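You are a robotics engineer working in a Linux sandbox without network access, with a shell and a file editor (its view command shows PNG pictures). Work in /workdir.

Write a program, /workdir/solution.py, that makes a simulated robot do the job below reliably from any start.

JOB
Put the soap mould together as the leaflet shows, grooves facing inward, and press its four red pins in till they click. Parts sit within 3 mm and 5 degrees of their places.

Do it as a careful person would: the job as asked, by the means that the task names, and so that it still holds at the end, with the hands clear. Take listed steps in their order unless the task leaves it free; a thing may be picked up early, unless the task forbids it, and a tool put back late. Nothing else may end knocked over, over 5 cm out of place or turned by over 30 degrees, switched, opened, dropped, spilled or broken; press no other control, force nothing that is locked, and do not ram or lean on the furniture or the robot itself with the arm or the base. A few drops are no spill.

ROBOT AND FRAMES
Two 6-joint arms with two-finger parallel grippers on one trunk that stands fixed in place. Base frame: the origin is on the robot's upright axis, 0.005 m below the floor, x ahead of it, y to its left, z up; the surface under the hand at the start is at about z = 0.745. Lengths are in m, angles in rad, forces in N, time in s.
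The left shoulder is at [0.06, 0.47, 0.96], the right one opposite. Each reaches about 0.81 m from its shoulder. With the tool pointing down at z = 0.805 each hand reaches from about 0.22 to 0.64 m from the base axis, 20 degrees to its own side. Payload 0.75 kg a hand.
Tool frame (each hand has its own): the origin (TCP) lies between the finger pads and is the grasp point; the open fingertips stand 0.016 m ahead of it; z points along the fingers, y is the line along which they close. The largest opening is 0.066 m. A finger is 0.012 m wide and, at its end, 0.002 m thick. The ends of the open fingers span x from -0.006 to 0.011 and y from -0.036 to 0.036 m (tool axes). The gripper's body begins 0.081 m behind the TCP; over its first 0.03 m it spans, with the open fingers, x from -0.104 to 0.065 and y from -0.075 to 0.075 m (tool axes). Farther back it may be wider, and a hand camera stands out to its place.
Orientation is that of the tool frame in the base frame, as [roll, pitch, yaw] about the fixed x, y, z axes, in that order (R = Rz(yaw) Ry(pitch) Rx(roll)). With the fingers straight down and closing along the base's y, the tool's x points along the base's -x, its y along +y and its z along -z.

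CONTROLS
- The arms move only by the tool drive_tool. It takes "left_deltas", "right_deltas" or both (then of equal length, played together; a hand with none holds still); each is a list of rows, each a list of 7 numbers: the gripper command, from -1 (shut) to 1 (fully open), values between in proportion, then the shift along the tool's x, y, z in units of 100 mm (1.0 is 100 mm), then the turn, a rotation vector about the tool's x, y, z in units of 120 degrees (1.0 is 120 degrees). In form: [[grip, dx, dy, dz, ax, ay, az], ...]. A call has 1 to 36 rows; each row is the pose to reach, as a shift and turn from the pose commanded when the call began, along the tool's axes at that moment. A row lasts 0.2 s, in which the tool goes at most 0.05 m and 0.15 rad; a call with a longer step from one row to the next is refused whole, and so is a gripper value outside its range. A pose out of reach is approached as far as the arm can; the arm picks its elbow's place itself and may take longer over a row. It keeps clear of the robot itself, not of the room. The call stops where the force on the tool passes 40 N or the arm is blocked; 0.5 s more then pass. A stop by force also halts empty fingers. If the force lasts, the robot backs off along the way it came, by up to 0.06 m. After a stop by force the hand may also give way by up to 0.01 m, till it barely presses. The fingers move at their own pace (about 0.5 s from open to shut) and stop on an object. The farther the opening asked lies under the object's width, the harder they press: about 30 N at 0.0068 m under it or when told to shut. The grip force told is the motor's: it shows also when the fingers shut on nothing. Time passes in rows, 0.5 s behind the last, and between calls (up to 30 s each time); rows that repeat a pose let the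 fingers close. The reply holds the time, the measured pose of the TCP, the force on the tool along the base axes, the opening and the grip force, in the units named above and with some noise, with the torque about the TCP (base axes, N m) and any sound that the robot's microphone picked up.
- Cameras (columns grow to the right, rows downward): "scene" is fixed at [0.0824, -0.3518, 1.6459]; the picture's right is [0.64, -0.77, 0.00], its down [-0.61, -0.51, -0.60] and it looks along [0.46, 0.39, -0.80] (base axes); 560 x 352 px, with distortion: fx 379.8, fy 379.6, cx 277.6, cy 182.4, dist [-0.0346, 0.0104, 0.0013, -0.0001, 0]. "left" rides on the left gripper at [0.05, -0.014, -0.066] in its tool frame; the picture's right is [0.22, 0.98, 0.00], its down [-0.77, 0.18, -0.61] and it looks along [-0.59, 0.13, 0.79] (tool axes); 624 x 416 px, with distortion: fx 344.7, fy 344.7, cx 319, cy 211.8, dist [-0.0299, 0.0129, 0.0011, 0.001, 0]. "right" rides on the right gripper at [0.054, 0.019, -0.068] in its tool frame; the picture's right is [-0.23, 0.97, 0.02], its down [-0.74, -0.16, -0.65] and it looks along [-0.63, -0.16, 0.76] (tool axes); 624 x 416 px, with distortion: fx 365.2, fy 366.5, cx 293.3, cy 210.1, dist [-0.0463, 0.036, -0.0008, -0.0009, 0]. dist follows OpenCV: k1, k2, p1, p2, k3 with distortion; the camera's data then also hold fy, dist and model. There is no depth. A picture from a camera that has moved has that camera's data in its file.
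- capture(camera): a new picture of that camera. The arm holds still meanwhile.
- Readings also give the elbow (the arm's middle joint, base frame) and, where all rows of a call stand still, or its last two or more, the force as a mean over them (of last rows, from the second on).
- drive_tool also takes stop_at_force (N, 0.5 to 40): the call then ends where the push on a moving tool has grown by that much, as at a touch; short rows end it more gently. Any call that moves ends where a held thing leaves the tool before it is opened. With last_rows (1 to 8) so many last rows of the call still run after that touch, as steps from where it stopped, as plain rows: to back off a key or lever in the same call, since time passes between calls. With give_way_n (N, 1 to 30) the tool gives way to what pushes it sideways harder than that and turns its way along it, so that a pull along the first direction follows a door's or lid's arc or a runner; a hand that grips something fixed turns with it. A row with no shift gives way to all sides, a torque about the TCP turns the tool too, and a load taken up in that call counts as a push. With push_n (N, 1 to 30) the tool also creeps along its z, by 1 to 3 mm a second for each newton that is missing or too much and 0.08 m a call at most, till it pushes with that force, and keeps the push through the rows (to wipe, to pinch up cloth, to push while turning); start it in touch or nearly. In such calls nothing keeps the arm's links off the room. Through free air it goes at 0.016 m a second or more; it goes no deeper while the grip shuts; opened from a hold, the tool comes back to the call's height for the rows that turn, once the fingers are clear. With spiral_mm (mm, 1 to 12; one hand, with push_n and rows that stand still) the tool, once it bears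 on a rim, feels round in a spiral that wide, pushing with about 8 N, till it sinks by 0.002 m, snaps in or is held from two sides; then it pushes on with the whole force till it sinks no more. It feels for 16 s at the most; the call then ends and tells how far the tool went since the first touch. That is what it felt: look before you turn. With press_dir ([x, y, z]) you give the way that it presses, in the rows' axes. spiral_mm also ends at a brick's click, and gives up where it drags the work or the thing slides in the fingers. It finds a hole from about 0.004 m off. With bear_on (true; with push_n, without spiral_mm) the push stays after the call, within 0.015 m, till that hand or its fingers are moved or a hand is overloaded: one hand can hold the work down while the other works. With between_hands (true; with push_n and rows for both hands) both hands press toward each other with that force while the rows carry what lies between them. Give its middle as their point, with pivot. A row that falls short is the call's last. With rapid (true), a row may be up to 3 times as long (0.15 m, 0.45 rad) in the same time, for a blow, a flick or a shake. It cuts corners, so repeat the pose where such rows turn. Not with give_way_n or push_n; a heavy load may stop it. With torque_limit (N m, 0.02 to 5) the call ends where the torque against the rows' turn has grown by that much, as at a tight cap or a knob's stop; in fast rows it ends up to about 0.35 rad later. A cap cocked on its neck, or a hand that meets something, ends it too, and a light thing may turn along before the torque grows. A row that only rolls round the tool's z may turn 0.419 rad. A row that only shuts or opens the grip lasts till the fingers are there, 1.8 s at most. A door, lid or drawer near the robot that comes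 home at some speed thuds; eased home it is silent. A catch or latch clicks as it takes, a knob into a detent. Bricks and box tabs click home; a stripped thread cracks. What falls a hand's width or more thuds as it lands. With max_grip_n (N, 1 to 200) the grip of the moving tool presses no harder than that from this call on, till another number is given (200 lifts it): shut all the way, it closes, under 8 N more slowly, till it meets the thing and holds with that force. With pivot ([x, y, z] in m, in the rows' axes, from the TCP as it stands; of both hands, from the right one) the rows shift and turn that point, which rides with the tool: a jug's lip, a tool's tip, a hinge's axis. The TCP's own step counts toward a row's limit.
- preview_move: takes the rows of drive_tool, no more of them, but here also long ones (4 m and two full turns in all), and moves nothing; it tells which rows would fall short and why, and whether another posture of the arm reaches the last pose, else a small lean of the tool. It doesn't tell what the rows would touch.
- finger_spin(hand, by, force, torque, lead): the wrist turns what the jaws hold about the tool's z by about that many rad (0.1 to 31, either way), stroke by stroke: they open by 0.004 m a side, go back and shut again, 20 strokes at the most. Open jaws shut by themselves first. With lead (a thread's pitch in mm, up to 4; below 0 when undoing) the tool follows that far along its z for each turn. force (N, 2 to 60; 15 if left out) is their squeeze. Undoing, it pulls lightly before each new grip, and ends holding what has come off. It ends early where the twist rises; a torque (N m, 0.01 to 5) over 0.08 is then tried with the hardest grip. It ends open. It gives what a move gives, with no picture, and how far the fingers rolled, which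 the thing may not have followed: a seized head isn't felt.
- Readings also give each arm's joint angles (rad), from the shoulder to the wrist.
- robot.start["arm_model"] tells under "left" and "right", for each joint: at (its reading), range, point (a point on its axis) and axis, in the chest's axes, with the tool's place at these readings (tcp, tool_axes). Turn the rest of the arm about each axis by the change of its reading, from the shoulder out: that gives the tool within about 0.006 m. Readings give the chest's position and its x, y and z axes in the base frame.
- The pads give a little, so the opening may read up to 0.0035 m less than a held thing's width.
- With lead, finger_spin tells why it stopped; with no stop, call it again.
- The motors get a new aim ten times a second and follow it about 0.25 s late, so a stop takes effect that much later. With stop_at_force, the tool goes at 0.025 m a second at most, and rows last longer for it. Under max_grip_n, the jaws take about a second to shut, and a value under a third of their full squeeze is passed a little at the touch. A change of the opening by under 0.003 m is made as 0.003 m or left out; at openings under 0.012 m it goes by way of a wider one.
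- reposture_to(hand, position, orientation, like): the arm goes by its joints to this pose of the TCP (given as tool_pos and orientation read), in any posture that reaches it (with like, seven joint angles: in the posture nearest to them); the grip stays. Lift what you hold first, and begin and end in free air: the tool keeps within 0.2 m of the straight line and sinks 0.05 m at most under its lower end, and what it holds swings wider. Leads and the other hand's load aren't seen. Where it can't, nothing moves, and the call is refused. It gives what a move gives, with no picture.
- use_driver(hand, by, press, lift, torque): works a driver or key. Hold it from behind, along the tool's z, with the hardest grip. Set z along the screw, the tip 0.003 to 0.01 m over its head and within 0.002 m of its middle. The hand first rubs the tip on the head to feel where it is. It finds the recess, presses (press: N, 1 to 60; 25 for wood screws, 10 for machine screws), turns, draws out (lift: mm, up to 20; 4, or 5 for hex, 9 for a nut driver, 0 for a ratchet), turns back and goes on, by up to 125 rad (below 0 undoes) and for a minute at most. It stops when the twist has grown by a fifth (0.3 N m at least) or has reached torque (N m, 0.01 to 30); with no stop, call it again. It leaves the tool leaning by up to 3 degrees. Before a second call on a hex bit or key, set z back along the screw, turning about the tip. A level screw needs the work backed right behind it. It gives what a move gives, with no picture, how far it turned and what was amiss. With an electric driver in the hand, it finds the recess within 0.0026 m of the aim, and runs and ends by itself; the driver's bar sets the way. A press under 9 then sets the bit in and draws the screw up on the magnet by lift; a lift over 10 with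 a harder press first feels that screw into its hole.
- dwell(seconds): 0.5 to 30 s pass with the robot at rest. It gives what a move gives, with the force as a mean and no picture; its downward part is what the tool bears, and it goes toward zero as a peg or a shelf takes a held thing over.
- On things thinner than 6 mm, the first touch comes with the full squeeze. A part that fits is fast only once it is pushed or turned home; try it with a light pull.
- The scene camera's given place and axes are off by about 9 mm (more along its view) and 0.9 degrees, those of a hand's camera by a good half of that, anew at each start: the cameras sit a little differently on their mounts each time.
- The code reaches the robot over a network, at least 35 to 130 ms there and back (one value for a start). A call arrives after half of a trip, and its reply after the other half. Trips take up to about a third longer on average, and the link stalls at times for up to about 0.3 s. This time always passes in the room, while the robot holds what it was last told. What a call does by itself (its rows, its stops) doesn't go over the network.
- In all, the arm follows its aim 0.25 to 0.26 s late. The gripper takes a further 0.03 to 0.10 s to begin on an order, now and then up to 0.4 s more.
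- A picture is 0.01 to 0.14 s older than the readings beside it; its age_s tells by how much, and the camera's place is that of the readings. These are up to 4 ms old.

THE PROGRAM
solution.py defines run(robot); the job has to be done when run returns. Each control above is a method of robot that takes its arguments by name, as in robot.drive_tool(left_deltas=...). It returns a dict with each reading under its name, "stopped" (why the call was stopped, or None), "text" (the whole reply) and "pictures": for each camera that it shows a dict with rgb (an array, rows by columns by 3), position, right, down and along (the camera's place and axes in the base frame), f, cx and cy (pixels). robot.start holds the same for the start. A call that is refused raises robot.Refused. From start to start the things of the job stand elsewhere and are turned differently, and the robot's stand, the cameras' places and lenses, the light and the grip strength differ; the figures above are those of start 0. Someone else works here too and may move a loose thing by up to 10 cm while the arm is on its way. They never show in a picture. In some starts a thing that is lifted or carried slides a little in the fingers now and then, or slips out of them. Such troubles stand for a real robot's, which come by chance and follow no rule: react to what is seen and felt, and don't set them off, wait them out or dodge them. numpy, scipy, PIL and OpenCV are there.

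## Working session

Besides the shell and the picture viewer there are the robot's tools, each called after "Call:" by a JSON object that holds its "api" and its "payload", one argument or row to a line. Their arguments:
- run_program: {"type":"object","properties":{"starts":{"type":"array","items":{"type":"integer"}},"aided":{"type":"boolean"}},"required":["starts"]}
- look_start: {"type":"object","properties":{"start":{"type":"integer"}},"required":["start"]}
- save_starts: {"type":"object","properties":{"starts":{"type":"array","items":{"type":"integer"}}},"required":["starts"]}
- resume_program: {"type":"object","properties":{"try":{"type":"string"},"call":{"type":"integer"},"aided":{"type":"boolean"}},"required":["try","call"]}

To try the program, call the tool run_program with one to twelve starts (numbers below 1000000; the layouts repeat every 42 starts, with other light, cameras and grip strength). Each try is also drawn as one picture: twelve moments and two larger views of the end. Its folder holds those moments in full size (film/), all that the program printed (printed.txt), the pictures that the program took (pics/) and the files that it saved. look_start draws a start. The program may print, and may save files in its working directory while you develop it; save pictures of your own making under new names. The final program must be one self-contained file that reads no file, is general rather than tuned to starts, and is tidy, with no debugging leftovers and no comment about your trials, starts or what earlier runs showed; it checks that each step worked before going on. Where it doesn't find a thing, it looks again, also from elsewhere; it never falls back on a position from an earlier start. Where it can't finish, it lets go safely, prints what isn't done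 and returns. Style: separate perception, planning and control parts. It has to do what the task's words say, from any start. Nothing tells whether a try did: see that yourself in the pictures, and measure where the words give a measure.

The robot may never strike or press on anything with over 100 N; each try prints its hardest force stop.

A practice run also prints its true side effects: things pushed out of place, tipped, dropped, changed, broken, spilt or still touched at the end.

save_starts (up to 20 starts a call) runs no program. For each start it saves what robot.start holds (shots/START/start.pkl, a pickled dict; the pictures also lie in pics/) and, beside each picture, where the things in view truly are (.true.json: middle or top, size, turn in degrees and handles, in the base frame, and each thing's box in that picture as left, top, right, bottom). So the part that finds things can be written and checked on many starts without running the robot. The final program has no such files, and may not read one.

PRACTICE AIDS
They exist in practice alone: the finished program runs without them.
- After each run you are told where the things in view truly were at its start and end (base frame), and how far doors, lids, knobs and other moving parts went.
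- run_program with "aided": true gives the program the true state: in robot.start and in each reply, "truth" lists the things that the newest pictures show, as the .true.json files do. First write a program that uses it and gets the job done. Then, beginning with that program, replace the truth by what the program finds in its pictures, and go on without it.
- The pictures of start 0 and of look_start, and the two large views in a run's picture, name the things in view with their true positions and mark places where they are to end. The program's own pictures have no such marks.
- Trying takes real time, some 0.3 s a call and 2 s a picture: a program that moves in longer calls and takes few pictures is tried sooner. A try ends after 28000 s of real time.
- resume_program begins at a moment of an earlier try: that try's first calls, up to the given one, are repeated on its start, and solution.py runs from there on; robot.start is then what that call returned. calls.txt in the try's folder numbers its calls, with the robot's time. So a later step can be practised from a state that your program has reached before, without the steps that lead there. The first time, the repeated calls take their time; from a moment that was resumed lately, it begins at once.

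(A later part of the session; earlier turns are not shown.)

```bash
cd /workdir; cat src/j_skills.py
```

```text
# ==================================================================================================
# Control: looking, picking and handing over
# ==================================================================================================

PADS = shift(z=0.01)  # where a hand grips, from its TCP
TIP = (0, 0, FINGERTIP)
HAND_AIM = np.array([2, 1, 2, 55, 100, 40])  # tolerances for an open hand, in mm and mrad
GUIDED_AIM = np.array([0.35, 0.35, 0.9, 40, 25, 10])  # and for work among the parts of the mould


class Skills:
    def __init__(self, driver, bench):
        self.driver, self.bench = driver, bench

    def go(self, arm, posture):
        """Takes an arm to a posture through free air, sending the other one to rest if need be."""
        other = self.bench.other(arm)
        crowded = gap_between(arm.balls(posture, loaded=True), other.balls()) < ELBOW_ROOM
        way = plan_transit(self.bench, arm, posture)
        if (crowded or way is None) and not other.load:
            if (away := plan_transit(self.bench, other, other.rest)) is not None:
                self.driver.transit(other, away)
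                way = plan_transit(self.bench, arm, posture)
        if way is None:
            raise Setback(f"the {arm.side} arm finds no free way")
        self.driver.transit(arm, way)

    def stand_by(self, arm, postures, part=None):
        """Takes the free hand to where it can watch a part while the other arm takes some postures."""
        self.driver.jaws[arm] = arm.opening = FULL_OPENING
        self.go(arm, plan_watch(self.bench, arm, postures, part))
        arm.lookout = arm.camera()[:3, 3]

    def look(self, arm, target, distance, earlier=()):
        self.driver.jaws[arm] = arm.opening = FULL_OPENING
        self.go(arm, plan_look(self.bench, arm, target, distance, earlier))
        return self.driver.capture(arm)

    def reach(self, arm, goal, laxity):
        """Takes the open hand straight to a pose, to within some multiple of the usual tolerances."""
        ran, touching = self.driver.glide(arm, goal, stop_at_force=20), self.driver.push[arm] > 5
        if (touching or not ran) and length(offset(arm.tool(), goal)[:3]) > 0.004:
            raise Setback(f"the {arm.side} hand met something")
        self.driver.hem_in(arm, touching)
        self.driver.settle(arm, PADS, goal @ PADS, laxity * HAND_AIM, tries=3)
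        if length(offset(arm.tool() @ PADS, goal @ PADS)[:3]) > 0.008:
            raise Setback(f"the {arm.side} hand fell short")

    def rise(self, arm, height=HOVER):
        """Lifts the hand straight up by a height, or as far as the arm reaches."""
        goals = shift(z=np.linspace(0, height, 13)) @ arm.tool()
        self.driver.glide(arm, goals[np.cumprod(within_reach(arm, goals)).sum() - 1])

    def grip(self, arm, part, width):
        self.driver.set_jaws(arm, 0, rows=4)
        note(" grip", arm.opening / MM, width / MM, self.driver.reading[f"{arm.side}_gripper_force"])  #DBG
        if not max(width - 0.0055, EMPTY_OPENING) < arm.opening < width + 0.003:
            self.driver.set_jaws(arm, max(width, arm.opening) + 0.012)
            raise Setback(f"the {arm.side} hand missed the {part.kind}")
        arm.load, arm.hold, arm.failures = part, inverse(arm.tool()) @ part.pose, 0
        part.seat, part.checked = None, False

    def release(self, arm, room):
        arm.load = None
        self.driver.set_jaws(arm, min(arm.opening + room, FULL_OPENING), rows=3)
        self.driver.hem_in(arm, False)

    def take(self, arm, part, grasp):
        """Looks at a resting part twice, comes straight down on it and grips it."""
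        driver, bench = self.driver, self.bench
        variant = pick_variants(part)[0][pick_costs(bench, arm, part, grasp[None]).argmin()]
        overview = self.look(arm, part.middle, 0.15 + 0.3 * part.size[0])
        if not track_part([overview], bench, part):
            raise Setback(f"the {part.kind} is not where it was")
        hovers = arm.solve(shift(z=HOVER + np.arange(4) * 0.02) @ part.pose @ variant @ grasp.poses)
        self.go(arm, hovers[np.minimum(bench.clearance(*arm.balls(hovers)), 0.008).argmax()])
        close_up = driver.capture(arm)
        if not track_part([overview, close_up], bench, part) or belied([close_up], bench, [part]):
            raise Setback(f"the {part.kind} has been moved")
        goal = part.pose @ variant @ grasp.poses
        driver.jaws[arm] = pick_openings(bench, part, goal[None], grasp.widths[None])[0][0]
        goal = shift(z=max(bench.table - lowest_tip(goal, driver.jaws[arm]) - 0.5 * MM, 0)) @ goal
        self.reach(arm, shift(z=0.03) @ goal, 1.2)
        self.reach(arm, goal, 0.8)
        self.grip(arm, part, grasp.widths)
        arm.hold = arm.hold @ variant

    def pick(self, arm, part, grasp):
        self.take(arm, part, grasp)
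        self.rise(arm, HOVER + 0.01)

    def slide(self, arm, part, grasp, motion):
        """Moves a part along the table without lifting it."""
        self.take(arm, part, grasp)
        try:
            self.driver.glide(arm, shift(z=0.001) @ motion @ arm.tool())
        finally:
            self.release(arm, 0.012)
        self.rise(arm)

    def hand_over(self, giver, grasp):
        driver, bench = self.driver, self.bench
        taker, part = bench.other(giver), giver.load
        self.go(giver, giver.solve(plan_meeting(bench, giver, grasp) @ inverse(giver.hold)))
        self.stand_by(taker, [giver.joints])
        views = [driver.capture(taker), driver.capture(giver)]
        find_load(views, bench, giver, carried=True)
        self.go(taker, taker.solve(part.pose @ grasp.poses @ shift(z=-HOVER)))
        views.append(driver.capture(taker))
        found = find_load(views, bench, giver)
        keep("hold", views, part, bench.parts)  #DBG
        if not found:
            raise Setback(f"the {part.kind} cannot be made out in the {giver.side} hand")
        goal = part.pose @ grasp.poses
        driver.jaws[taker] = grasp.widths + 0.014
        try:
            self.reach(taker, goal @ shift(z=-0.03), 2)
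            self.reach(taker, goal, 0.8)
            self.grip(taker, part, grasp.widths)
            self.release(giver, 0.018)
        finally:
            idle = giver if taker.load else taker
            driver.glide(idle, plan_retreat(bench, idle), LOADED_PACE)

    def put_down(self, arm, goal):
        driver, part = self.driver, arm.load
        self.go(arm, arm.solve(shift(z=HOVER + 0.02) @ goal))
        for height in (0.02, *np.arange(0.012, -0.011, -0.003)):
            if not driver.glide(arm, shift(z=height) @ goal) or driver.push[arm] > 3:
                break
        self.release(arm, 0.02)
        part.pose = goal @ arm.hold
        self.rise(arm)

    def press_home(self, pin):
        """Bears down on a pin with the shut fingertips, harder and harder till it clicks."""
        driver, bench = self.driver, self.bench
        arm, goal = plan_press(bench, pin)
        edge = apply(inverse(goal), pin.top)
        driver.jaws[arm] = 0
        self.go(arm, arm.solve(shift(z=HOVER) @ goal))
        self.stand_by(bench.other(arm), [arm.joints, arm.solve(goal)], pin)
        self.inspect(pin)
        if pin.checked:
            return
        goal = shift(*pin.top - apply(goal, edge)) @ goal
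        self.reach(arm, shift(z=0.006) @ goal, 0.7)
        driver.hem_in(arm)
        clicks, force, home = driver.clicks, 2, pin.top[2] - bench.misses(pin)[0, 2]
        point = apply(arm.tool(), edge)
        while driver.clicks == clicks and force < 36 and point[2] > home - 0.004:
            ran = driver.press(arm, point, np.r_[pin.top[:2], point[2] - 0.002], force)
            before, point = point, apply(arm.tool(), edge)
            note(" press", force, driver.push[arm], (point - np.r_[pin.top[:2], home]) / MM, np.array(driver.reading[f"{arm.side}_ft_force"]))  #DBG
            sunk = before[2] - point[2]
            force = max(force + 3 * (sunk < 0.0015) - 3 * (sunk > 0.004), 2) if ran else np.inf
        if driver.clicks > clicks and force < 36:  # the catch takes a little short of home
            driver.press(arm, point, np.r_[pin.top[:2], point[2] - 0.002], force)
        pin.checked = driver.clicks > clicks or abs(point[2] - home) < 0.0035
        pin.pose = bench.seat_pose("pin", pin.seat) @ shift(z=0 if pin.checked else max(point[2] - home, 0))
        driver.press(arm, point, point + [0, 0, 0.006], -3)
        self.rise(arm)

    def coax_home(self, wall):
        """Gives a short wall that rests in the notches, or a wall under it, a push so that it drops home."""
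        driver, bench = self.driver, self.bench
        arm, touch, opening, part, step = plan_coax(bench, wall)
        contact, back = inverse(part.pose) @ touch, shift(*-STAND_OFF * unit(step))
        wall.pushes += 1
        driver.jaws[arm] = opening
        self.go(arm, arm.solve(shift(z=HOVER) @ back @ touch))
        self.stand_by(bench.other(arm), [arm.joints, arm.solve(touch)], wall)
        self.inspect(wall)
        if wall.checked:
            return
        touch = part.pose @ contact
        self.reach(arm, shift(z=0.03) @ back @ touch, 1.5)
        self.reach(arm, shift(z=0.002) @ back @ touch, 1)
        goal = shift(*step) @ shift(z=-0.4 * length(step)) @ touch  # sinking, so as not to hold the wall up
        driver.hem_in(arm)
        driver.glide(arm, goal, CREEPING_PACE)
        lag = np.inf
        for _ in range(2):
            point = apply(arm.tool(), TIP)
            left = apply(goal, TIP) - point
            note(" pushed", -left @ unit(step) / MM, -left / MM, np.array(driver.reading[f"{arm.side}_ft_force"]))  #DBG
            gain, lag = lag - left @ unit(step), left @ unit(step)
            if lag < 0.8 * MM or gain < 0.5 * MM:
                break
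            driver.inch(arm, point, left, gauge(wall.pose, GUIDED_AIM))
        note(" pushed", (apply(arm.tool(), TIP) - apply(goal, TIP)) @ unit(step) / MM, np.array(driver.reading[f"{arm.side}_ft_force"]))  #DBG
        driver.glide(arm, back @ arm.tool())
        self.rise(arm)
        self.inspect(wall)
        if not wall.checked and wall.pushes % 5 == 0:
            raise Setback("the short wall does not drop home")

    def inspect(self, part):
        """Measures where a part that has been let go in the mould has come to rest."""
        bench = self.bench
        views = [self.driver.capture(arm) for arm in bench.arms]
        found = find_seated(views, bench, part)
        keep("placed", views, part, bench.parts)  #DBG
        if found:
            track_mould(views, bench)
            bench.judge(part)
        if not found or part.seat is None:
            raise Setback(f"the {part.kind} does not sit in its place")

    def draw_base(self, arm, tool, hook, distance):
        """Hooks the shut fingers behind the liner and draws the base toward the robot."""
        driver, base = self.driver, self.bench.base
        way, fingers = -base.pose[:3, 1], finger_points(0, np.linspace(FINGERTIP, 0, 17)).reshape(-1, 3)
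        low = apply(inverse(base.pose) @ tool, fingers) - hook
        slack = low[low[:, 2] < LINER[2] * MM, 1].min()
        driver.jaws[arm] = 0
        self.go(arm, arm.solve(shift(z=HOVER) @ tool))
        self.reach(arm, shift(z=0.01) @ tool, 1.5)
        driver.glide(arm, shift(z=-0.004) @ tool)
        for aim in np.arange(0.004, slack + distance + 0.04, 0.004):
            ran = driver.drag(arm, shift(*aim * way) @ shift(z=-0.008) @ tool)
            moved = arm.tool()[:3, 3] - tool[:3, 3]
            note(" drag", aim / MM, moved @ base.pose[:3, :3] / MM, np.array(driver.reading[f"{arm.side}_ft_force"]))  #DBG
            if not ran or moved @ way > slack + distance - 0.003:
                break
        base.pose = drawn(base, hook, moved @ way - slack)
        self.rise(arm)


# ==================================================================================================
# Control: setting a part into its seat while the other hand's camera watches
# ==================================================================================================

OVER, UNDER = 0.0022, 0.0028  # how far over a gate a part is centred, and how far under it is then sent
STEP_DOWN = 0.005  # so little that a part which is caught bears only a few newtons
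FLOOR, LEDGE = (0.0, "base"), (LAP, "long wall")  # the seat and the notches' floor, taken as gates
HEAD_START = 0.005  # by which one end of a bar goes in before the other
LODGING = 5  # mm by which a short wall is set toward the robot, so that the notches guide and bear it
AIR_AIM = np.array([2, 2, 2, 15, 8, 3.5])  # tolerances for a bar in free air, in mm and mrad
PIN_AIM = np.array([2, 2, 2, 14, 14, 200])
SETTING_AIM = np.array([1.3, 1.5, 3.5])  # tolerances for the ends of a long wall as it is let go, in mm


class Fitting:
    """One hand's work of setting its load into a seat.

    The part is turned only in free air; among the other parts it is guided by pure shifts.
    """

    def __init__(self, skills, arm, index):
        self.skills, self.driver, self.bench = skills, skills.driver, skills.bench
        self.arm, self.part, self.index = arm, arm.load, index
        self.gates = GATES[self.part.kind][:1 if self.part.kind == "short wall" else None]
        self.catches = dict.fromkeys([*self.gates, FLOOR, LEDGE], 0)  # how often it was caught at each
        self.seen = False  # whether the part has been made out since it was carried
        self.choose_variant(0)
        self.aim_at(self.gates[0])

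    def choose_variant(self, reluctance):
        arm, variants = self.arm, seat_variants(self.part)[0]
        costs = place_costs(self.bench, arm, self.part, self.index, grasp_of(arm), 0.03)[:, 0]
        costs += reluctance * travel(arm.joints, arm.solve(self.seat @ variants @ inverse(arm.hold)))
        if not np.isfinite(costs.min()):
            raise Setback(f"the {self.part.kind} has slid too far in the fingers")
        self.variant = variants[costs.argmin()]

    def aim_at(self, gate):
        """Aims at a gate: clear of the liner, and elsewhere a little otherwise after each catch."""
        count = self.catches[gate]
        radius = np.sqrt(count) if self.part.kind == "pin" else 0.15 * count
        spiral = radius * np.array([np.cos(2.4 * count), np.sin(2.4 * count)])
        self.aside = MM * np.array([0, -0.7 - 0.5 * min(count, 4)] if gate[1] == "base" else spiral)
        if self.part.kind == "short wall":
            sideways = -0.6 if gate == LEDGE else 0.35 * (-1) ** count * ((count % 7 + 1) // 2)
            self.aside = MM * np.array([-LODGING * SEATS["short wall"][self.index][1, 0], sideways])
        self.gate, self.level = gate, gate[0] * MM * self.part.scale

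    @property
    def seat(self):
        return self.bench.seat_pose(self.part.kind, self.index)

    def goal(self, height, tilt=0.0):
        """Where the part should be with its lower end at a height over the gate."""
        height += self.level + abs(tilt) * CORNER_Y * MM
        berth = self.bench.berth(self.part.kind, self.index, self.gate)
        return berth @ shift(*self.aside, height) @ turn("y", tilt) @ self.variant

    def leads(self):
        """The part's points that are to pass the gate, and their ways to where they are to pass it."""
        passing = self.seat @ shift(*self.aside, self.level) @ self.variant
        proper, actual = self.bench.crossings(self.part.kind, self.index, self.gate)
        points = apply(self.part.pose @ inverse(passing), proper)
        return points, actual - points

    def heights(self):
        return -self.leads()[1][:, 2]

    def pending(self):
        """Which of these points are not through: still over the gate, or gone down beside it."""
        astray = np.abs(self.leads()[1] @ self.seat[:3, :2]) / MM
        return (self.heights() > -1.2 * MM) | (astray > (8, 2.5 if "divider" in self.part.kind else 8)).any(1)

    def watch(self):
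        """Measures the part and the mould anew; tells whether the part was made out."""
        views = [self.driver.capture(arm) for arm in self.bench.arms]
        found = find_load(views, self.bench, self.arm, carried=not self.seen)
        self.seen |= found
        keep("watch", views, self.part, self.bench.parts)  #DBG
        track_mould(views, self.bench, self.arm if found else None)
        note(" AT", self.level / MM, -self.leads()[1] @ self.seat[:3, :3] / MM, "push", self.driver.push[self.arm], "" if found else "BLIND")  #DBG
        keep("watch", views, self.part, self.bench.parts)  #DBG
        return found

    def approach(self):
        arm, watcher = self.arm, self.bench.other(self.arm)
        heights = OVER, -self.level, HOVER + 0.015 - self.level
        postures = [arm.solve(self.goal(height) @ inverse(arm.hold)) for height in heights]
        self.skills.go(arm, postures[-1])
        self.skills.stand_by(watcher, postures)
        self.watch()
        self.choose_variant(1.0)

    def slant(self):
        """The tilt that sends one end ahead: that which is farther from the hand."""
        if self.part.kind in ("pin", "long wall"):
            return 0.0
        side = -np.copysign(1, (self.variant @ inverse(self.arm.hold) @ PADS)[0, 3])
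        return side * HEAD_START / length(np.subtract(*self.leads()[0]))

    def line_up(self):
        """Turns the part to suit its seat while it sinks through free air, the joints' play taken up."""
        arm, driver = self.arm, self.driver
        driver.hem_in(arm, False)
        for laxity in (1, 1.3, 1.8):
            tilt, tolerances = self.slant(), laxity * (PIN_AIM if self.part.kind == "pin" else AIR_AIM)
            for height in (0.036, 0.024):
                driver.glide(arm, self.goal(height, tilt) @ inverse(arm.hold))
            if not self.watch():
                raise Setback(f"the {self.part.kind} cannot be made out in the {arm.side} hand")
            for height in np.linspace(self.heights().min() - 0.003, 0.008, 5):
                if driver.settle(arm, arm.hold, self.goal(height, self.slant()), tolerances, tries=1):
                    return

    def guide(self, height, leading=slice(None), force=2, trims=4):
        """Shifts the part till its leading points are a height over the gate, or under it, or it bears."""
        def wanted():
            ways = self.leads()[1][leading]
            return np.r_[ways.mean(0)[:2], height + (ways[:, 2].min() if height < 0 else ways[:, 2].max())]

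        for extra in range(-int(abs(wanted()[2]) / STEP_DOWN), trims + 1):
            point, way, extra = self.leads()[0][leading].mean(0), wanted(), max(extra, 0)
            centred = length(way[:2]) < (0.4 + 0.06 * extra) * MM
            if way[2] > -1 * MM if height < 0 else centred and abs(way[2]) < 1.5 * MM:
                break
            way[2] = np.clip(way[2] - 0.6 * MM * extra * (height < 0), -STEP_DOWN, 2 * STEP_DOWN)
            engaged = self.gate != self.gates[0] or self.heights().min() + way[2] < 1.5 * MM
            self.driver.hem_in(self.arm, engaged)
            self.driver.inch(self.arm, point, way, gauge(self.seat, GUIDED_AIM))
            note("  guide", height / MM, -self.leads()[1] @ self.seat[:3, :3] / MM, self.driver.push[self.arm])  #DBG
            lag = self.leads()[0][leading, 2].mean() - point[2] - way[2]
            if lag > 1.5 * MM and self.driver.push[self.arm] > force:
                break

    def thread(self, gate):
        """Takes the part through a gate, its lower end first; tells whether the way down is open."""
        first = gate == self.gates[0]
        self.aim_at(gate)
        for _ in range(4):
            pending, heights = self.pending(), self.heights()
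            if not pending.any():
                break
            leading = pending & ((heights < heights[pending].min() + 0.0025) | (gate[1] == "base"))
            if not 0.8 * MM < heights[leading].min() < 0.006:
                self.guide(0.005, leading, trims=0)
                self.watch()
            self.guide(OVER, leading, trims=7)
            for depth in (UNDER, 1.6 * UNDER):  # farther, if it is too near the gate to tell
                self.guide(-min(depth, self.level), leading, force=2 if first and pending.all() else 3.5)
                self.watch()
                if not -2 * MM < self.heights()[leading].max() < -0.6 * MM:
                    break
            if self.pending()[leading].any():
                note("CAUGHT", self.part.kind, self.index, self.gate[0], leading, self.pending())  #DBG
                self.catches[gate] += 1
                if first and self.pending().all() or abs(self.part.pose[2, 0]) > 0.07:
                    return False
            self.aim_at(gate)
        note("THROUGH", self.part.kind, self.index, self.gate[0], self.pending(), "attempt", self.catches[gate])  #DBG
        return not self.pending().any()

    def go_in(self):
        for attempt in range(7):
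            self.line_up()
            if all(self.thread(gate) for gate in self.gates):
                self.set_down()
                if self.part.kind != "long wall" or self.stands_square(1 + attempt / 4):
                    return
            self.aim_at(self.gates[0])
            self.guide(0.005, trims=0)
        raise Setback(f"the {self.part.kind} does not go in")

    def set_down(self):
        if self.part.kind == "pin":  # it would jam if it were held all the way
            return self.guide(0.012 - self.level)
        if self.part.kind == "short wall":  # it finds its laps best by its own weight
            self.aim_at(LEDGE)
            return self.guide(OVER, trims=1)
        self.aim_at(FLOOR)
        if self.part.kind != "long wall":
            self.aside = np.zeros(2)
            return self.guide(-0.1 * MM, force=5)
        for inward in (0.15 * MM, 0.8 * MM):  # till an end lies against the liner
            self.aside = np.array([0, inward])
            self.guide(0)
            self.watch()
            gaps = self.leads()[1] @ self.seat[:3, 1] - inward
            if gaps.min() < 0 or gaps.max() < 0.8 * MM:
                break

    def stands_square(self, laxity):
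        """Whether a long wall that has been set down is near enough its place to be let go."""
        ways = self.leads()[1] @ self.seat[:3, :3] - np.r_[self.aside, 0]
        note(" square", laxity, -ways / MM)  #DBG
        return (np.abs(ways) < laxity * SETTING_AIM * MM).all()

    def let_go(self):
        part = self.part
        self.skills.release(self.arm, 0.026 if part.kind == "long wall" else 0.014)
        part.pose, part.seat = part.pose @ inverse(self.variant), self.index
        self.skills.rise(self.arm)

    def perform(self):
        self.approach()
        checkpoint(self.skills.job, "over")  #DBG
        try:
            self.go_in()
        except Setback:
            self.aim_at(self.gates[0])
            if not self.pending().any():  # to lift it now could carry other parts along
                self.let_go()
            raise
        self.let_go()
        if self.part.kind != "pin":
            self.driver.set_jaws(self.arm, FULL_OPENING, rows=1)
            self.skills.inspect(self.part)
```

```bash
cd /workdir; cat src/k_job.py
```

```text
# ==================================================================================================
# The job
# ==================================================================================================

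NOMINAL_TABLE = 0.745
MOST_STEPS, MOST_SETBACKS = 150, 8  # in all, and in a row
MISHAPS = Setback, ValueError, LookupError, cv2.error  # the latter from a fit with nothing to go on
SURVEYS = (((0.28, 0.02), (0.34, 0.24), (0.56, 0.22), (0.47, 0.35), (0.6, 0.44), (0.38, 0.46)),
           ((0.36, 0.08), (0.22, 0.16), (0.26, 0.38), (0.5, 0.56), (0.7, 0.5), (0.68, 0.3), (0.45, 0.2)))


class Job:
    def __init__(self, robot):
        self.driver = Driver(robot)
        self.bench = Bench(self.driver.arms, NOMINAL_TABLE)
        self.skills = Skills(self.driver, self.bench)
        self.skills.job = self  #DBG
        self.router = None
        self.agenda = [self.get_bearings, self.take_stock, self.draw_base_near]  # to do before going on
        self.reviewed = False  # whether the mould has been looked over since it was last touched

    def locate_base(self):
        bench, views = self.bench, [self.driver.capture()]
        for arm in bench.arms:
            self.skills.go(arm, arm.rest)
        base = None if bench.setbacks else find_base(views + [self.driver.capture()], bench.table)
        for x, y in np.roll([(0.46, 0.06), (0.46, -0.06), (0.46, 0.2), (0.46, -0.2), (0.36, 0.01)],
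                            -bench.setbacks, 0):
            if base is None:
                arm = bench.arms[int(y < 0)]
                base = find_base([self.skills.look(arm, np.array([x, y, bench.table]), 0.42)], bench.table)
                self.skills.go(arm, arm.rest)
        if base is None:
            raise Setback("the mould's base is not to be seen")
        bench.base = base

    def get_bearings(self):
        """Finds the base, and calibrates both arms on it."""
        bench, views = self.bench, []
        for arm in bench.arms:
            arm.set_errors(0 * arm.errors)
        self.locate_base()
        for arm in bench.arms:
            for posture in plan_calibration(bench, arm, 11):
                self.skills.go(arm, posture)
                views.append(self.driver.capture(arm))
            self.skills.go(arm, arm.rest)
        views = calibrate(bench.arms, bench.base, views)
        if min(sum(view.arm is arm for view in views) for arm in bench.arms) < 8 - bench.setbacks:
            raise Setback("the pictures of the base disagree")
        for arm in bench.arms:
            arm.tint = find_tint([view for view in views if view.arm is arm], bench.base)
        keep("calibrated", views, bench)  #DBG
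        bench.table, bench.homes["base"] = bench.base.pose[2, 3], Part("base", bench.base.pose, 1)
        bench.parts = [bench.base, find_leaflet(views + [self.driver.capture()], bench)]

    def look_at_mould(self, count=2):
        """Finds the mould anew in at least so many views, and gives them."""
        bench, views = self.bench, []
        for distance, arm in itertools.product((0.3, 0.36, 0.44), bench.arms):
            if not arm.load:
                views.append(self.skills.look(arm, bench.base.middle, distance, views))
                if len(views) >= count and find_mould(views, bench):
                    return views
        raise Setback("the mould is not to be found")

    def take_stock(self, views=()):
        """Looks over the table for the loose things, and again from elsewhere if any are lacking."""
        bench, views = self.bench, list(views)
        for targets in SURVEYS:
            for arm, sign in zip(bench.arms, (1, -1)):
                for target in np.c_[np.multiply(targets, [1, sign]), [bench.table] * len(targets)]:
                    if not len(bench.outline) or bench.inset(target) > -0.03:
                        views.append(self.skills.look(arm, target, 0.35))
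                self.skills.go(arm, arm.rest)
            keep("stock", views, bench)  #DBG
            bench.outline = find_outline(views, bench)
            bench.fence = find_fence(bench.outline)
            find_stock(views, bench)
            note("STOCK", len(bench.parts), [kind for kind in SEATS if lacking(bench, kind)])  #DBG
            sure = all(part.quality > GOOD for part in bench.loose)
            if sure and not any(lacking(bench, kind) for kind in (*SEATS, "block")):
                break

    def draw_base_near(self):
        for _ in range(3):
            if plan := plan_draw(self.bench):
                self.skills.draw_base(*plan)
                self.look_at_mould()

    def review(self):
        views = self.look_at_mould(4)
        keep("review", views, self.bench)  #DBG
        review_mould(views, self.bench)
        self.reviewed = True

    def recover(self):
        """Gets the hands clear after a setback, and looks at things anew."""
        bench = self.bench
        self.get_clear()
        views = self.look_at_mould()
        if any(arm.load for arm in bench.arms):
            review_mould(views, bench)
        else:
            self.take_stock(views)

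    def get_clear(self):
        bench = self.bench
        for arm in bench.arms:
            if arm.load and arm.opening < EMPTY_OPENING:
                bench.parts.remove(arm.load)
                arm.load = None
        for arm in bench.arms:
            if bench.clearance(*arm.balls(loaded=True)) < ELBOW_ROOM / 2:
                self.skills.rise(arm)

    def advance(self):
        """Takes the next step toward filling one of the seats whose turn it is."""
        bench, skills, self.reviewed = self.bench, self.skills, False
        kinds, indices = zip(*bench.due_seats)
        for arm in bench.arms:
            if arm.load and arm.load.kind != kinds[0]:
                return skills.put_down(arm, plan_lay_aside(bench, arm))
        if not any(arm.load for arm in bench.arms):
            if plan := plan_clearing(bench, kinds[0]):
                return skills.pick(*plan)
            for part in bench.mould[1:]:
                if not part.checked:
                    return skills.press_home(part) if part.kind == "pin" else skills.coax_home(part)
            if kinds[0] == "pin" and (plan := plan_slide(bench)):
                return skills.slide(*plan)
        if not self.router or self.router.sample.kind != kinds[0]:
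            self.router = Router(bench, kinds[0])
        step = self.router.next_step(indices)
        note("ROUTE", harness.rdesc(step))  #DBG
        if step.action == "pick":
            skills.pick(step.arm, step.part, step.target)
        elif step.action == "hand over":
            skills.hand_over(step.arm, step.target)
        elif step.action == "put down":
            skills.put_down(step.arm, step.target)
        else:
            Fitting(skills, step.arm, step.target).perform()

    def work(self):
        bench, fewest = self.bench, len(self.bench.open_seats)
        for _ in range(MOST_STEPS):
            if 14 - len(bench.open_seats) >= harness.STOP: return  #DBG
            if bench.setbacks >= MOST_SETBACKS or self.reviewed and not bench.open_seats:
                break
            try:
                if self.agenda:
                    self.agenda[0]()
                    self.agenda.pop(0)
                elif bench.open_seats:
                    self.advance()
                else:
                    self.review()
                checkpoint(self, f"step{14 - len(bench.open_seats)}")  #DBG
            except MISHAPS as setback:
                if not isinstance(setback, Setback): note("CRASH", harness.traceback.format_exc())  #DBG
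                print(f"Setback: {setback}.")
                note("SETBACK", setback)  #DBG
                bench.setbacks += 1
                for arm in bench.arms:
                    arm.failures += 1
                if bench.parts and self.recover not in self.agenda:
                    self.agenda.insert(0, self.recover)
                checkpoint(self, "setback")  #DBG
            if len(bench.open_seats) < fewest:
                bench.setbacks, fewest = 0, len(bench.open_seats)
        self.finish()

    def finish(self):
        """Lays down what is still held, takes the hands away and tells how the job stands."""
        bench = self.bench
        for arm in bench.arms * 3:
            with suppress(*MISHAPS):
                self.get_clear()
                if arm.load:
                    self.skills.put_down(arm, plan_lay_aside(bench, arm))
        for arm in bench.arms:
            with suppress(*MISHAPS):
                self.skills.go(arm, arm.rest)
        undone = [kind for kind, _ in bench.open_seats]
        undone += [part.kind for part in bench.parts if part.checked and not bench.sits(part)]
        for kind in SEATS:
            if kind in undone:
                print(f"Not done: {undone.count(kind)} of the {kind}s are not in place.")
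        if not undone:
            print("The mould is put together and its pins are pressed home.")
        note("FINISH", undone)  #DBG


def run(robot):
    Job(robot).work()
```

```bash
cd /workdir; sed -n 258,312p src/h_routes.py; cat src/g_planning.py
```

```text
        if not lodged.any() and LAP - sunk[k] > 2:
            yield -0.5 * on_liner, wall, [[side * 62, 0, WALL_HEIGHT]], [0, 0, -1], 3
        for way in (-1, 1) if lodged[k] else (-1,) if on_liner else (1,) if inward < -4 else ():
            need = way * across[k] if lodged[k] else -way * (inward + 0.5)
            spots = grid(side * np.array([56, 100]), [-way * WALL_THICKNESS / 2], [12 if lodged[k] else 24])
            yield need - 0.5 * lodged.any(), wall, spots, [0, way, 0], max(need, 0.5)


def plan_coax(bench, wall):
    """The arm, its pose and opening, the part and the step of the push that is likeliest to help."""
    pushes = list(helpful_pushes(bench, wall))
    merits = [push[0] + 0.4 * wall.pushes * bench.dice.random() for push in pushes]
    for k in np.argsort(merits)[::-1]:
        _, part, spots, way, distance = pushes[k]
        step = apply(turn("z", yaw_of(part.pose)), way) * (distance + min(0.8 + 0.3 * wall.pushes, 2)) * MM
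        note(" COAX", np.array(merits), part.kind, np.array(way), distance)  #DBG
        if plan := plan_push(bench, part, apply(part.pose, np.multiply(spots, MM * part.scale)), step):
            return *plan, part, step
    raise Setback("the short wall is stuck")


def meeting_poses(bench, part):
    """Poses between the arms at which a part may change hands."""
    angles = grid(np.arange(0, 360, 30), (-90, -45, 0, 45, 90), np.arange(0, 360, 45)) * DEG
    angles = angles[(np.abs(angles[:, 1]) < 1) | (angles[:, 2] == 0)]
    attitudes = turn("z", angles[:, 0]) @ turn("y", angles[:, 1]) @ turn("x", angles[:, 2])
    places = shift(*grid([0.38], (-0.07, 0.07), [bench.table + 0.17]).T)
    return (places[:, None] @ attitudes @ shift(z=-part.size[2] / 2)).reshape(-1, 4, 4)


def meeting_costs(bench, arm, grasps, poses):
    """Costs (grasps x poses) of holding a part at meeting poses, and of drawing back from them."""
    hand, table = arm.hand_balls(0.04), np.empty((len(grasps.poses), len(poses)))
    for some in batches(len(table), 40):
        tools = poses @ grasps.poses[some, None]
        costs = np.where(tools[..., 2, 2] < 0.15, 1 + tools[..., 2, 2], np.inf)
        for back in (0, HOVER):
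            left = np.isfinite(costs)
            costs[left] += shortage(joint_margin(arm.solve(tools[left] @ shift(z=-back))), 0.5, 0.2)
        left = np.isfinite(costs)
        lowest = (apply(tools[left], hand[:, :3])[..., 2] - hand[:, 3]).min(1)
        costs[left] += shortage(lowest - bench.table, 0.12, 0.06)
        table[some] = costs
    return table


def hand_over_costs(bench, part, giver, given, taken):
    """Costs (given x taken grasps) of passing a part to the other hand."""
    def hands(arm, grasps, back):
        balls = np.array([arm.hand_balls(width + 0.014) for width in grasps.widths])
        return apply(grasps.poses @ shift(z=-back), balls[..., :3]), balls[0, :, 3]

    poses, taker = meeting_poses(bench, part), bench.other(giver)
    coming = [hands(taker, taken, back) for back in np.linspace(0, HOVER, 4)]
    waiting, radii = hands(giver, given, 0)
# ==================================================================================================
# Planning: ways through free air, and places to look from
# ==================================================================================================

ELBOW_ROOM = 0.025  # kept from everything in free air
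JOINT_PACE = np.array([1.6, 1.6, 1.3, 1.0, 1.0, 1.0])  # relative time that a radian takes


def travel(start, goal):
    return length((goal - start) * JOINT_PACE)


def gap_between(first, second):
    """The gap between two sets of balls, or between each pair of many."""
    (a, a_radii), (b, b_radii) = first, second
    squares = (a * a).sum(-1)[..., :, None] + (b * b).sum(-1)[..., None, :] - 2 * a @ b.swapaxes(-1, -2)
    return (np.sqrt(np.abs(squares)) - a_radii[:, None] - b_radii).min((-1, -2))


def rooms(bench, arm, joints):
    """In each posture, the room to the things, over the table, to the arm's post and the other arm."""
    centres, radii = balls = arm.balls(joints, loaded=True)
    shoulder = arm.mount[:3, 3]
    aloft = (centres[..., 2] - radii).min(-1) - bench.table - WALL_HEIGHT * MM  # over things unknown
    off_post = (box_distance(centres, shoulder * [1, 1, 0], shoulder) - radii).min(-1) - POST_RADIUS
    apart = gap_between(balls, bench.other(arm).balls(loaded=True))
    return np.stack([bench.clearance(*balls), aloft, off_post, apart], -1)


def joint_path(corners, step):
    legs = [np.linspace(a, b, int(travel(a, b) / step) + 2)[1:] for a, b in zip(corners, corners[1:])]
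    return np.vstack([corners[0], *legs])


def plan_transit(bench, arm, goal):
    """Postures by way of which the arm gets to the goal without touching anything, or None."""
    start, lift = arm.joints, np.array([0, -1, 0, 0, 0, 0])
    ends, vias = rooms(bench, arm, np.array([start, goal])), [[]]
    for amount in (0.08, 0.16, 0.3, 0.5):
        first, last = start + amount * lift, goal + amount * lift
        vias += [[first], [last], [(first + last) / 2], [first, last]]
        for waist in (start[0], goal[0], 0):
            vias.append([first, np.r_[waist, REST[1:3], (start + goal)[3:] / 2], last])
    scatter = np.random.default_rng(0).normal(size=(40, 6)) * [0.3, 0.3, 0.3, 0.6, 0.4, 0.6]
    vias += [[start + 0.1 * lift, (start + goal) / 2 + 0.3 * lift + s, goal + 0.1 * lift] for s in scatter]
    tools = arm.tool(np.array([start, goal]))
    backward, inward, upward = tools @ shift(z=-0.07), shift(-0.05, 0, 0.05) @ tools, shift(z=0.07) @ tools
    exits = arm.solve(np.array([backward, inward, upward]))
    vias += [[first, last] for first in (start, *exits[:, 0]) for last in (*exits[:, 1], goal)]
    vias += [[first, REST + 1.5 * s, last] for first, last in exits[:2] for s in scatter]
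    ways = [np.array([start, *(np.clip(q, JOINT_LOW, JOINT_HIGH) for q in via), goal]) for via in vias]
    for way in sorted(ways, key=lambda way: travel(way[:-1], way[1:]).sum()):
        path = joint_path(way, 0.06)
        needed = (ends[:, None] + 0.06 * travel(way[[0, -1], None], path)[..., None]).min(0)
        if (rooms(bench, arm, path) > np.minimum(needed, ELBOW_ROOM) - 0.003).all():
            return way
    return None


def plan_retreat(bench, arm):
    """The pose to which an open hand draws back from the other hand's load."""
    angle, distance = grid(np.arange(-45, 46, 15) * DEG, (0.05, 0.07, 0.09, 0.11)).T
    goals, halfway = (arm.tool() @ shift(far * np.sin(angle), 0, -far * np.cos(angle))
                      for far in (distance, distance / 3))
    other, postures = bench.other(arm), arm.solve(goals)
    free = np.minimum(rooms(bench, arm, postures).min(1), ELBOW_ROOM)
    free += np.minimum(gap_between(arm.balls(arm.solve(halfway)), other.balls()), 0.01)
    merit = free + np.minimum(joint_margin(postures), 0.05) - 0.01 * np.abs(angle) - 0.05 * distance
    return goals[merit.argmax()]


def viewpoints(arm, target, distances, slants):
    """Postures from which the camera has the target in the part of its picture that is free."""
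    bearings = [(distance, slant, azimuth) for distance in distances for slant in np.multiply(slants, DEG)
                for azimuth in np.linspace(0, 2 * np.pi, int(24 * np.sin(slant)) + 1, endpoint=False)]
    distance, slant, azimuth = np.array(bearings).T[..., None]
    cameras = (shift(*target) @ turn("z", azimuth) @ turn("y", slant + np.pi) @ shift(z=-distance)
               @ turn("z", np.arange(0, 360, 20) * DEG) @ turn("x", -0.25))
    joints = arm.solve(cameras.reshape(-1, 4, 4) @ inverse(arm.eye))
    return joints[joint_margin(joints) > 0.1]


def first_free(bench, arm, postures, others=()):
    """The first of these postures that has room, also when the other arm takes some other postures."""
    other, blocked = bench.other(arm), []
    for batch in np.array_split(postures, len(postures) // 40 + 1):
        x, y, _ = arm.tool(batch)[:, :3, 3].T
        free = (rooms(bench, arm, batch).min(1) > 1.2 * ELBOW_ROOM) & (x < 0.72) & (np.abs(y) < 0.6)
        for joints in others:
            free &= gap_between(arm.balls(batch), other.balls(joints, loaded=True)) > ELBOW_ROOM
        for posture in batch[free]:
            if all(travel(posture, each) > 0.8 for each in blocked):
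                if not other.load or plan_transit(bench, arm, posture) is not None:
                    return posture
                blocked.append(posture)
    raise Setback(f"the {arm.side} hand finds no place to look from")


def plan_look(bench, arm, target, distance, earlier=()):
    """A handy posture to look down on a target, from another direction than the earlier views."""
    postures = viewpoints(arm, target, (distance, 1.3 * distance), (0, 12, 24, 36, 48))
    sight = arm.camera(postures)[:, :3, 3] - target
    cost = 0.3 * travel(arm.joints, postures) - 3 * unit(sight)[:, 2] + 2 * length(sight) / distance
    for view in earlier:
        cost += 4 * np.maximum(0.55 - length(unit(sight) - unit(view.pose[:3, 3] - target)), 0)
    return first_free(bench, arm, postures[np.argsort(cost + 2 * bench.whim(len(cost)))])


def levers(points, pivot):
    """How each point moves (3 x 6) with a twist about the pivot."""
    return np.array([np.c_[np.eye(3), np.cross(point - pivot, np.eye(3))] for point in points])


def plan_watch(bench, arm, others, part=None):
    """A posture from which to measure best where a part is; by default, the other hand's load.

    The other arm will take the given postures; the first of them is the one that matters most.
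    """
    holder, lens = bench.other(arm), View(arm.picture, [arm], arm)
    part = part or Part(holder.load.kind, holder.tool(others[0]) @ holder.hold, holder.load.scale)
    scene = [other for other in bench.resting if other is not part]
    rows = part.shape.outline(np.array([1.0, 0, 1]))
    rows = rows[np.linspace(0, len(rows) - 1, 36).astype(int)]
    points, tangents = apply(part.pose, rows[:, :3] * part.scale), rows[:, 3:6] @ part.pose[:3, :3].T
    postures = viewpoints(arm, part.middle, (0.15, 0.19, 0.24, 0.3, 0.38), (15, 30, 42, 54, 64, 73))
    cameras = arm.camera(postures)
    local, rays = apply(inverse(cameras), points), cameras[:, None, :3, 3] - points
    pixels, directions, distances = lens.pixels(local), unit(rays), length(rays)
    shows = np.all([lens.shows(pixels + step) for step in grid((-12, 12), (-12, 12))], 0)
    for centre, radius in zip(*holder.balls(others[0])):
        along = np.clip((directions * (centre - points)).sum(-1), 0, distances)
        shows &= length(points + along[..., None] * directions - centre) > 1.15 * radius
    for k, point in enumerate(points):
        shows[:, k] &= cast_rays(point, directions[:, k], scene)[0] > distances[:, k]
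    normals = np.cross(tangents, directions) * (shows / (0.002 * distances))[..., None]
    slopes = np.einsum("nka,kai->nki", normals, levers(points, part.pose[:3, 3]))
    prior = hold_spread(holder.tool(others[0]), part)
    covariance = np.linalg.inv(slopes.swapaxes(1, 2) @ slopes + np.linalg.inv(prior))
    marks = levers(apply(part.pose, part.marks[:-1]), part.pose[:3, 3]) * [[1], [1], [0.6]]
    variance = np.einsum("mai,nij,maj->nm", marks, covariance, marks, optimize=True)
    sight = directions.mean(1)
    grazing = np.maximum(0.5 - np.abs(sight @ part.pose[:3, 1]), 0) * (part.kind != "pin")
    grazing += 1.5 * np.maximum(0.42 - sight[:, 2], 0)  # against the room's edges
    grazing += 3 * np.maximum(0.62 - sight[:, 2], 0) * (part.kind == "long divider")  # white on white
    cost = np.sqrt(variance.max(1)) / MM + grazing - 0.4 * shows.mean(1)
    cost += 0.025 * travel(arm.joints, postures)
    if bench.setbacks:  # from another side than before
        cost += np.maximum(0.6 - length(sight - unit(arm.lookout - part.middle)), 0)
    posture = first_free(bench, arm, postures[np.argsort(cost + 2 * bench.whim(len(cost)))], others)
    k = np.argmin(length(postures - posture)); note(" watcher", np.sqrt(variance[k].max()) / MM, shows[k].mean(), rays[k].mean(0) @ part.pose[:3, :3] / MM)  #DBG
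    return posture


def plan_calibration(bench, arm, count):
    """Postures that show the base and together tell most about the arm's errors, in a handy order."""
    middle = bench.base.middle
    postures = viewpoints(arm, middle, (0.2, 0.27, 0.36), (0, 15, 30, 45))
    centres, radii = arm.balls(postures)
    safe = (centres[..., 2] - radii).min(1) > bench.table + 0.11
    safe &= (apply(inverse(bench.base.pose), centres)[..., 1] + radii).max(1) < 0.1
    postures = postures[safe & (np.abs(postures[:, 3]) < 1.6)]
    postures = postures[rooms(bench, arm, postures).min(1) > 0.05]
    errors, cameras = arm.errors, arm.camera(postures)
    changed = [motion @ cameras for motion in (*shift(*0.03 * np.eye(3)), turn("z", 0.03))]
    changed.append(frame(cameras[:, :3, :3], middle + 1.03 * (cameras[:, :3, 3] - middle)))
    for change in np.diag(ERROR_SPREAD):
        arm.set_errors(errors + change)
        changed.append(arm.camera(postures))
    arm.set_errors(errors)
    slopes = [offset(poses, cameras) / np.repeat(CAMERA_SLACK, 3) for poses in changed]
    gains = np.einsum("ink,jnk,n->nij", slopes, slopes, 0.25 / length(cameras[:, :3, 3] - middle))
    known, chosen = np.eye(len(slopes)), []
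    for _ in range(count):
        worth = np.linalg.slogdet(known + gains)[1]
        worth[chosen] = -np.inf
        chosen.append(worth.argmax())
        known += gains[chosen[-1]]
    chosen.sort(key=lambda k: postures[k, 5])
    trip = [postures[chosen.pop(0)]]
    while chosen:
        trip.append(postures[chosen.pop(travel(trip[-1], postures[chosen]).argmin())])
    return trip
```

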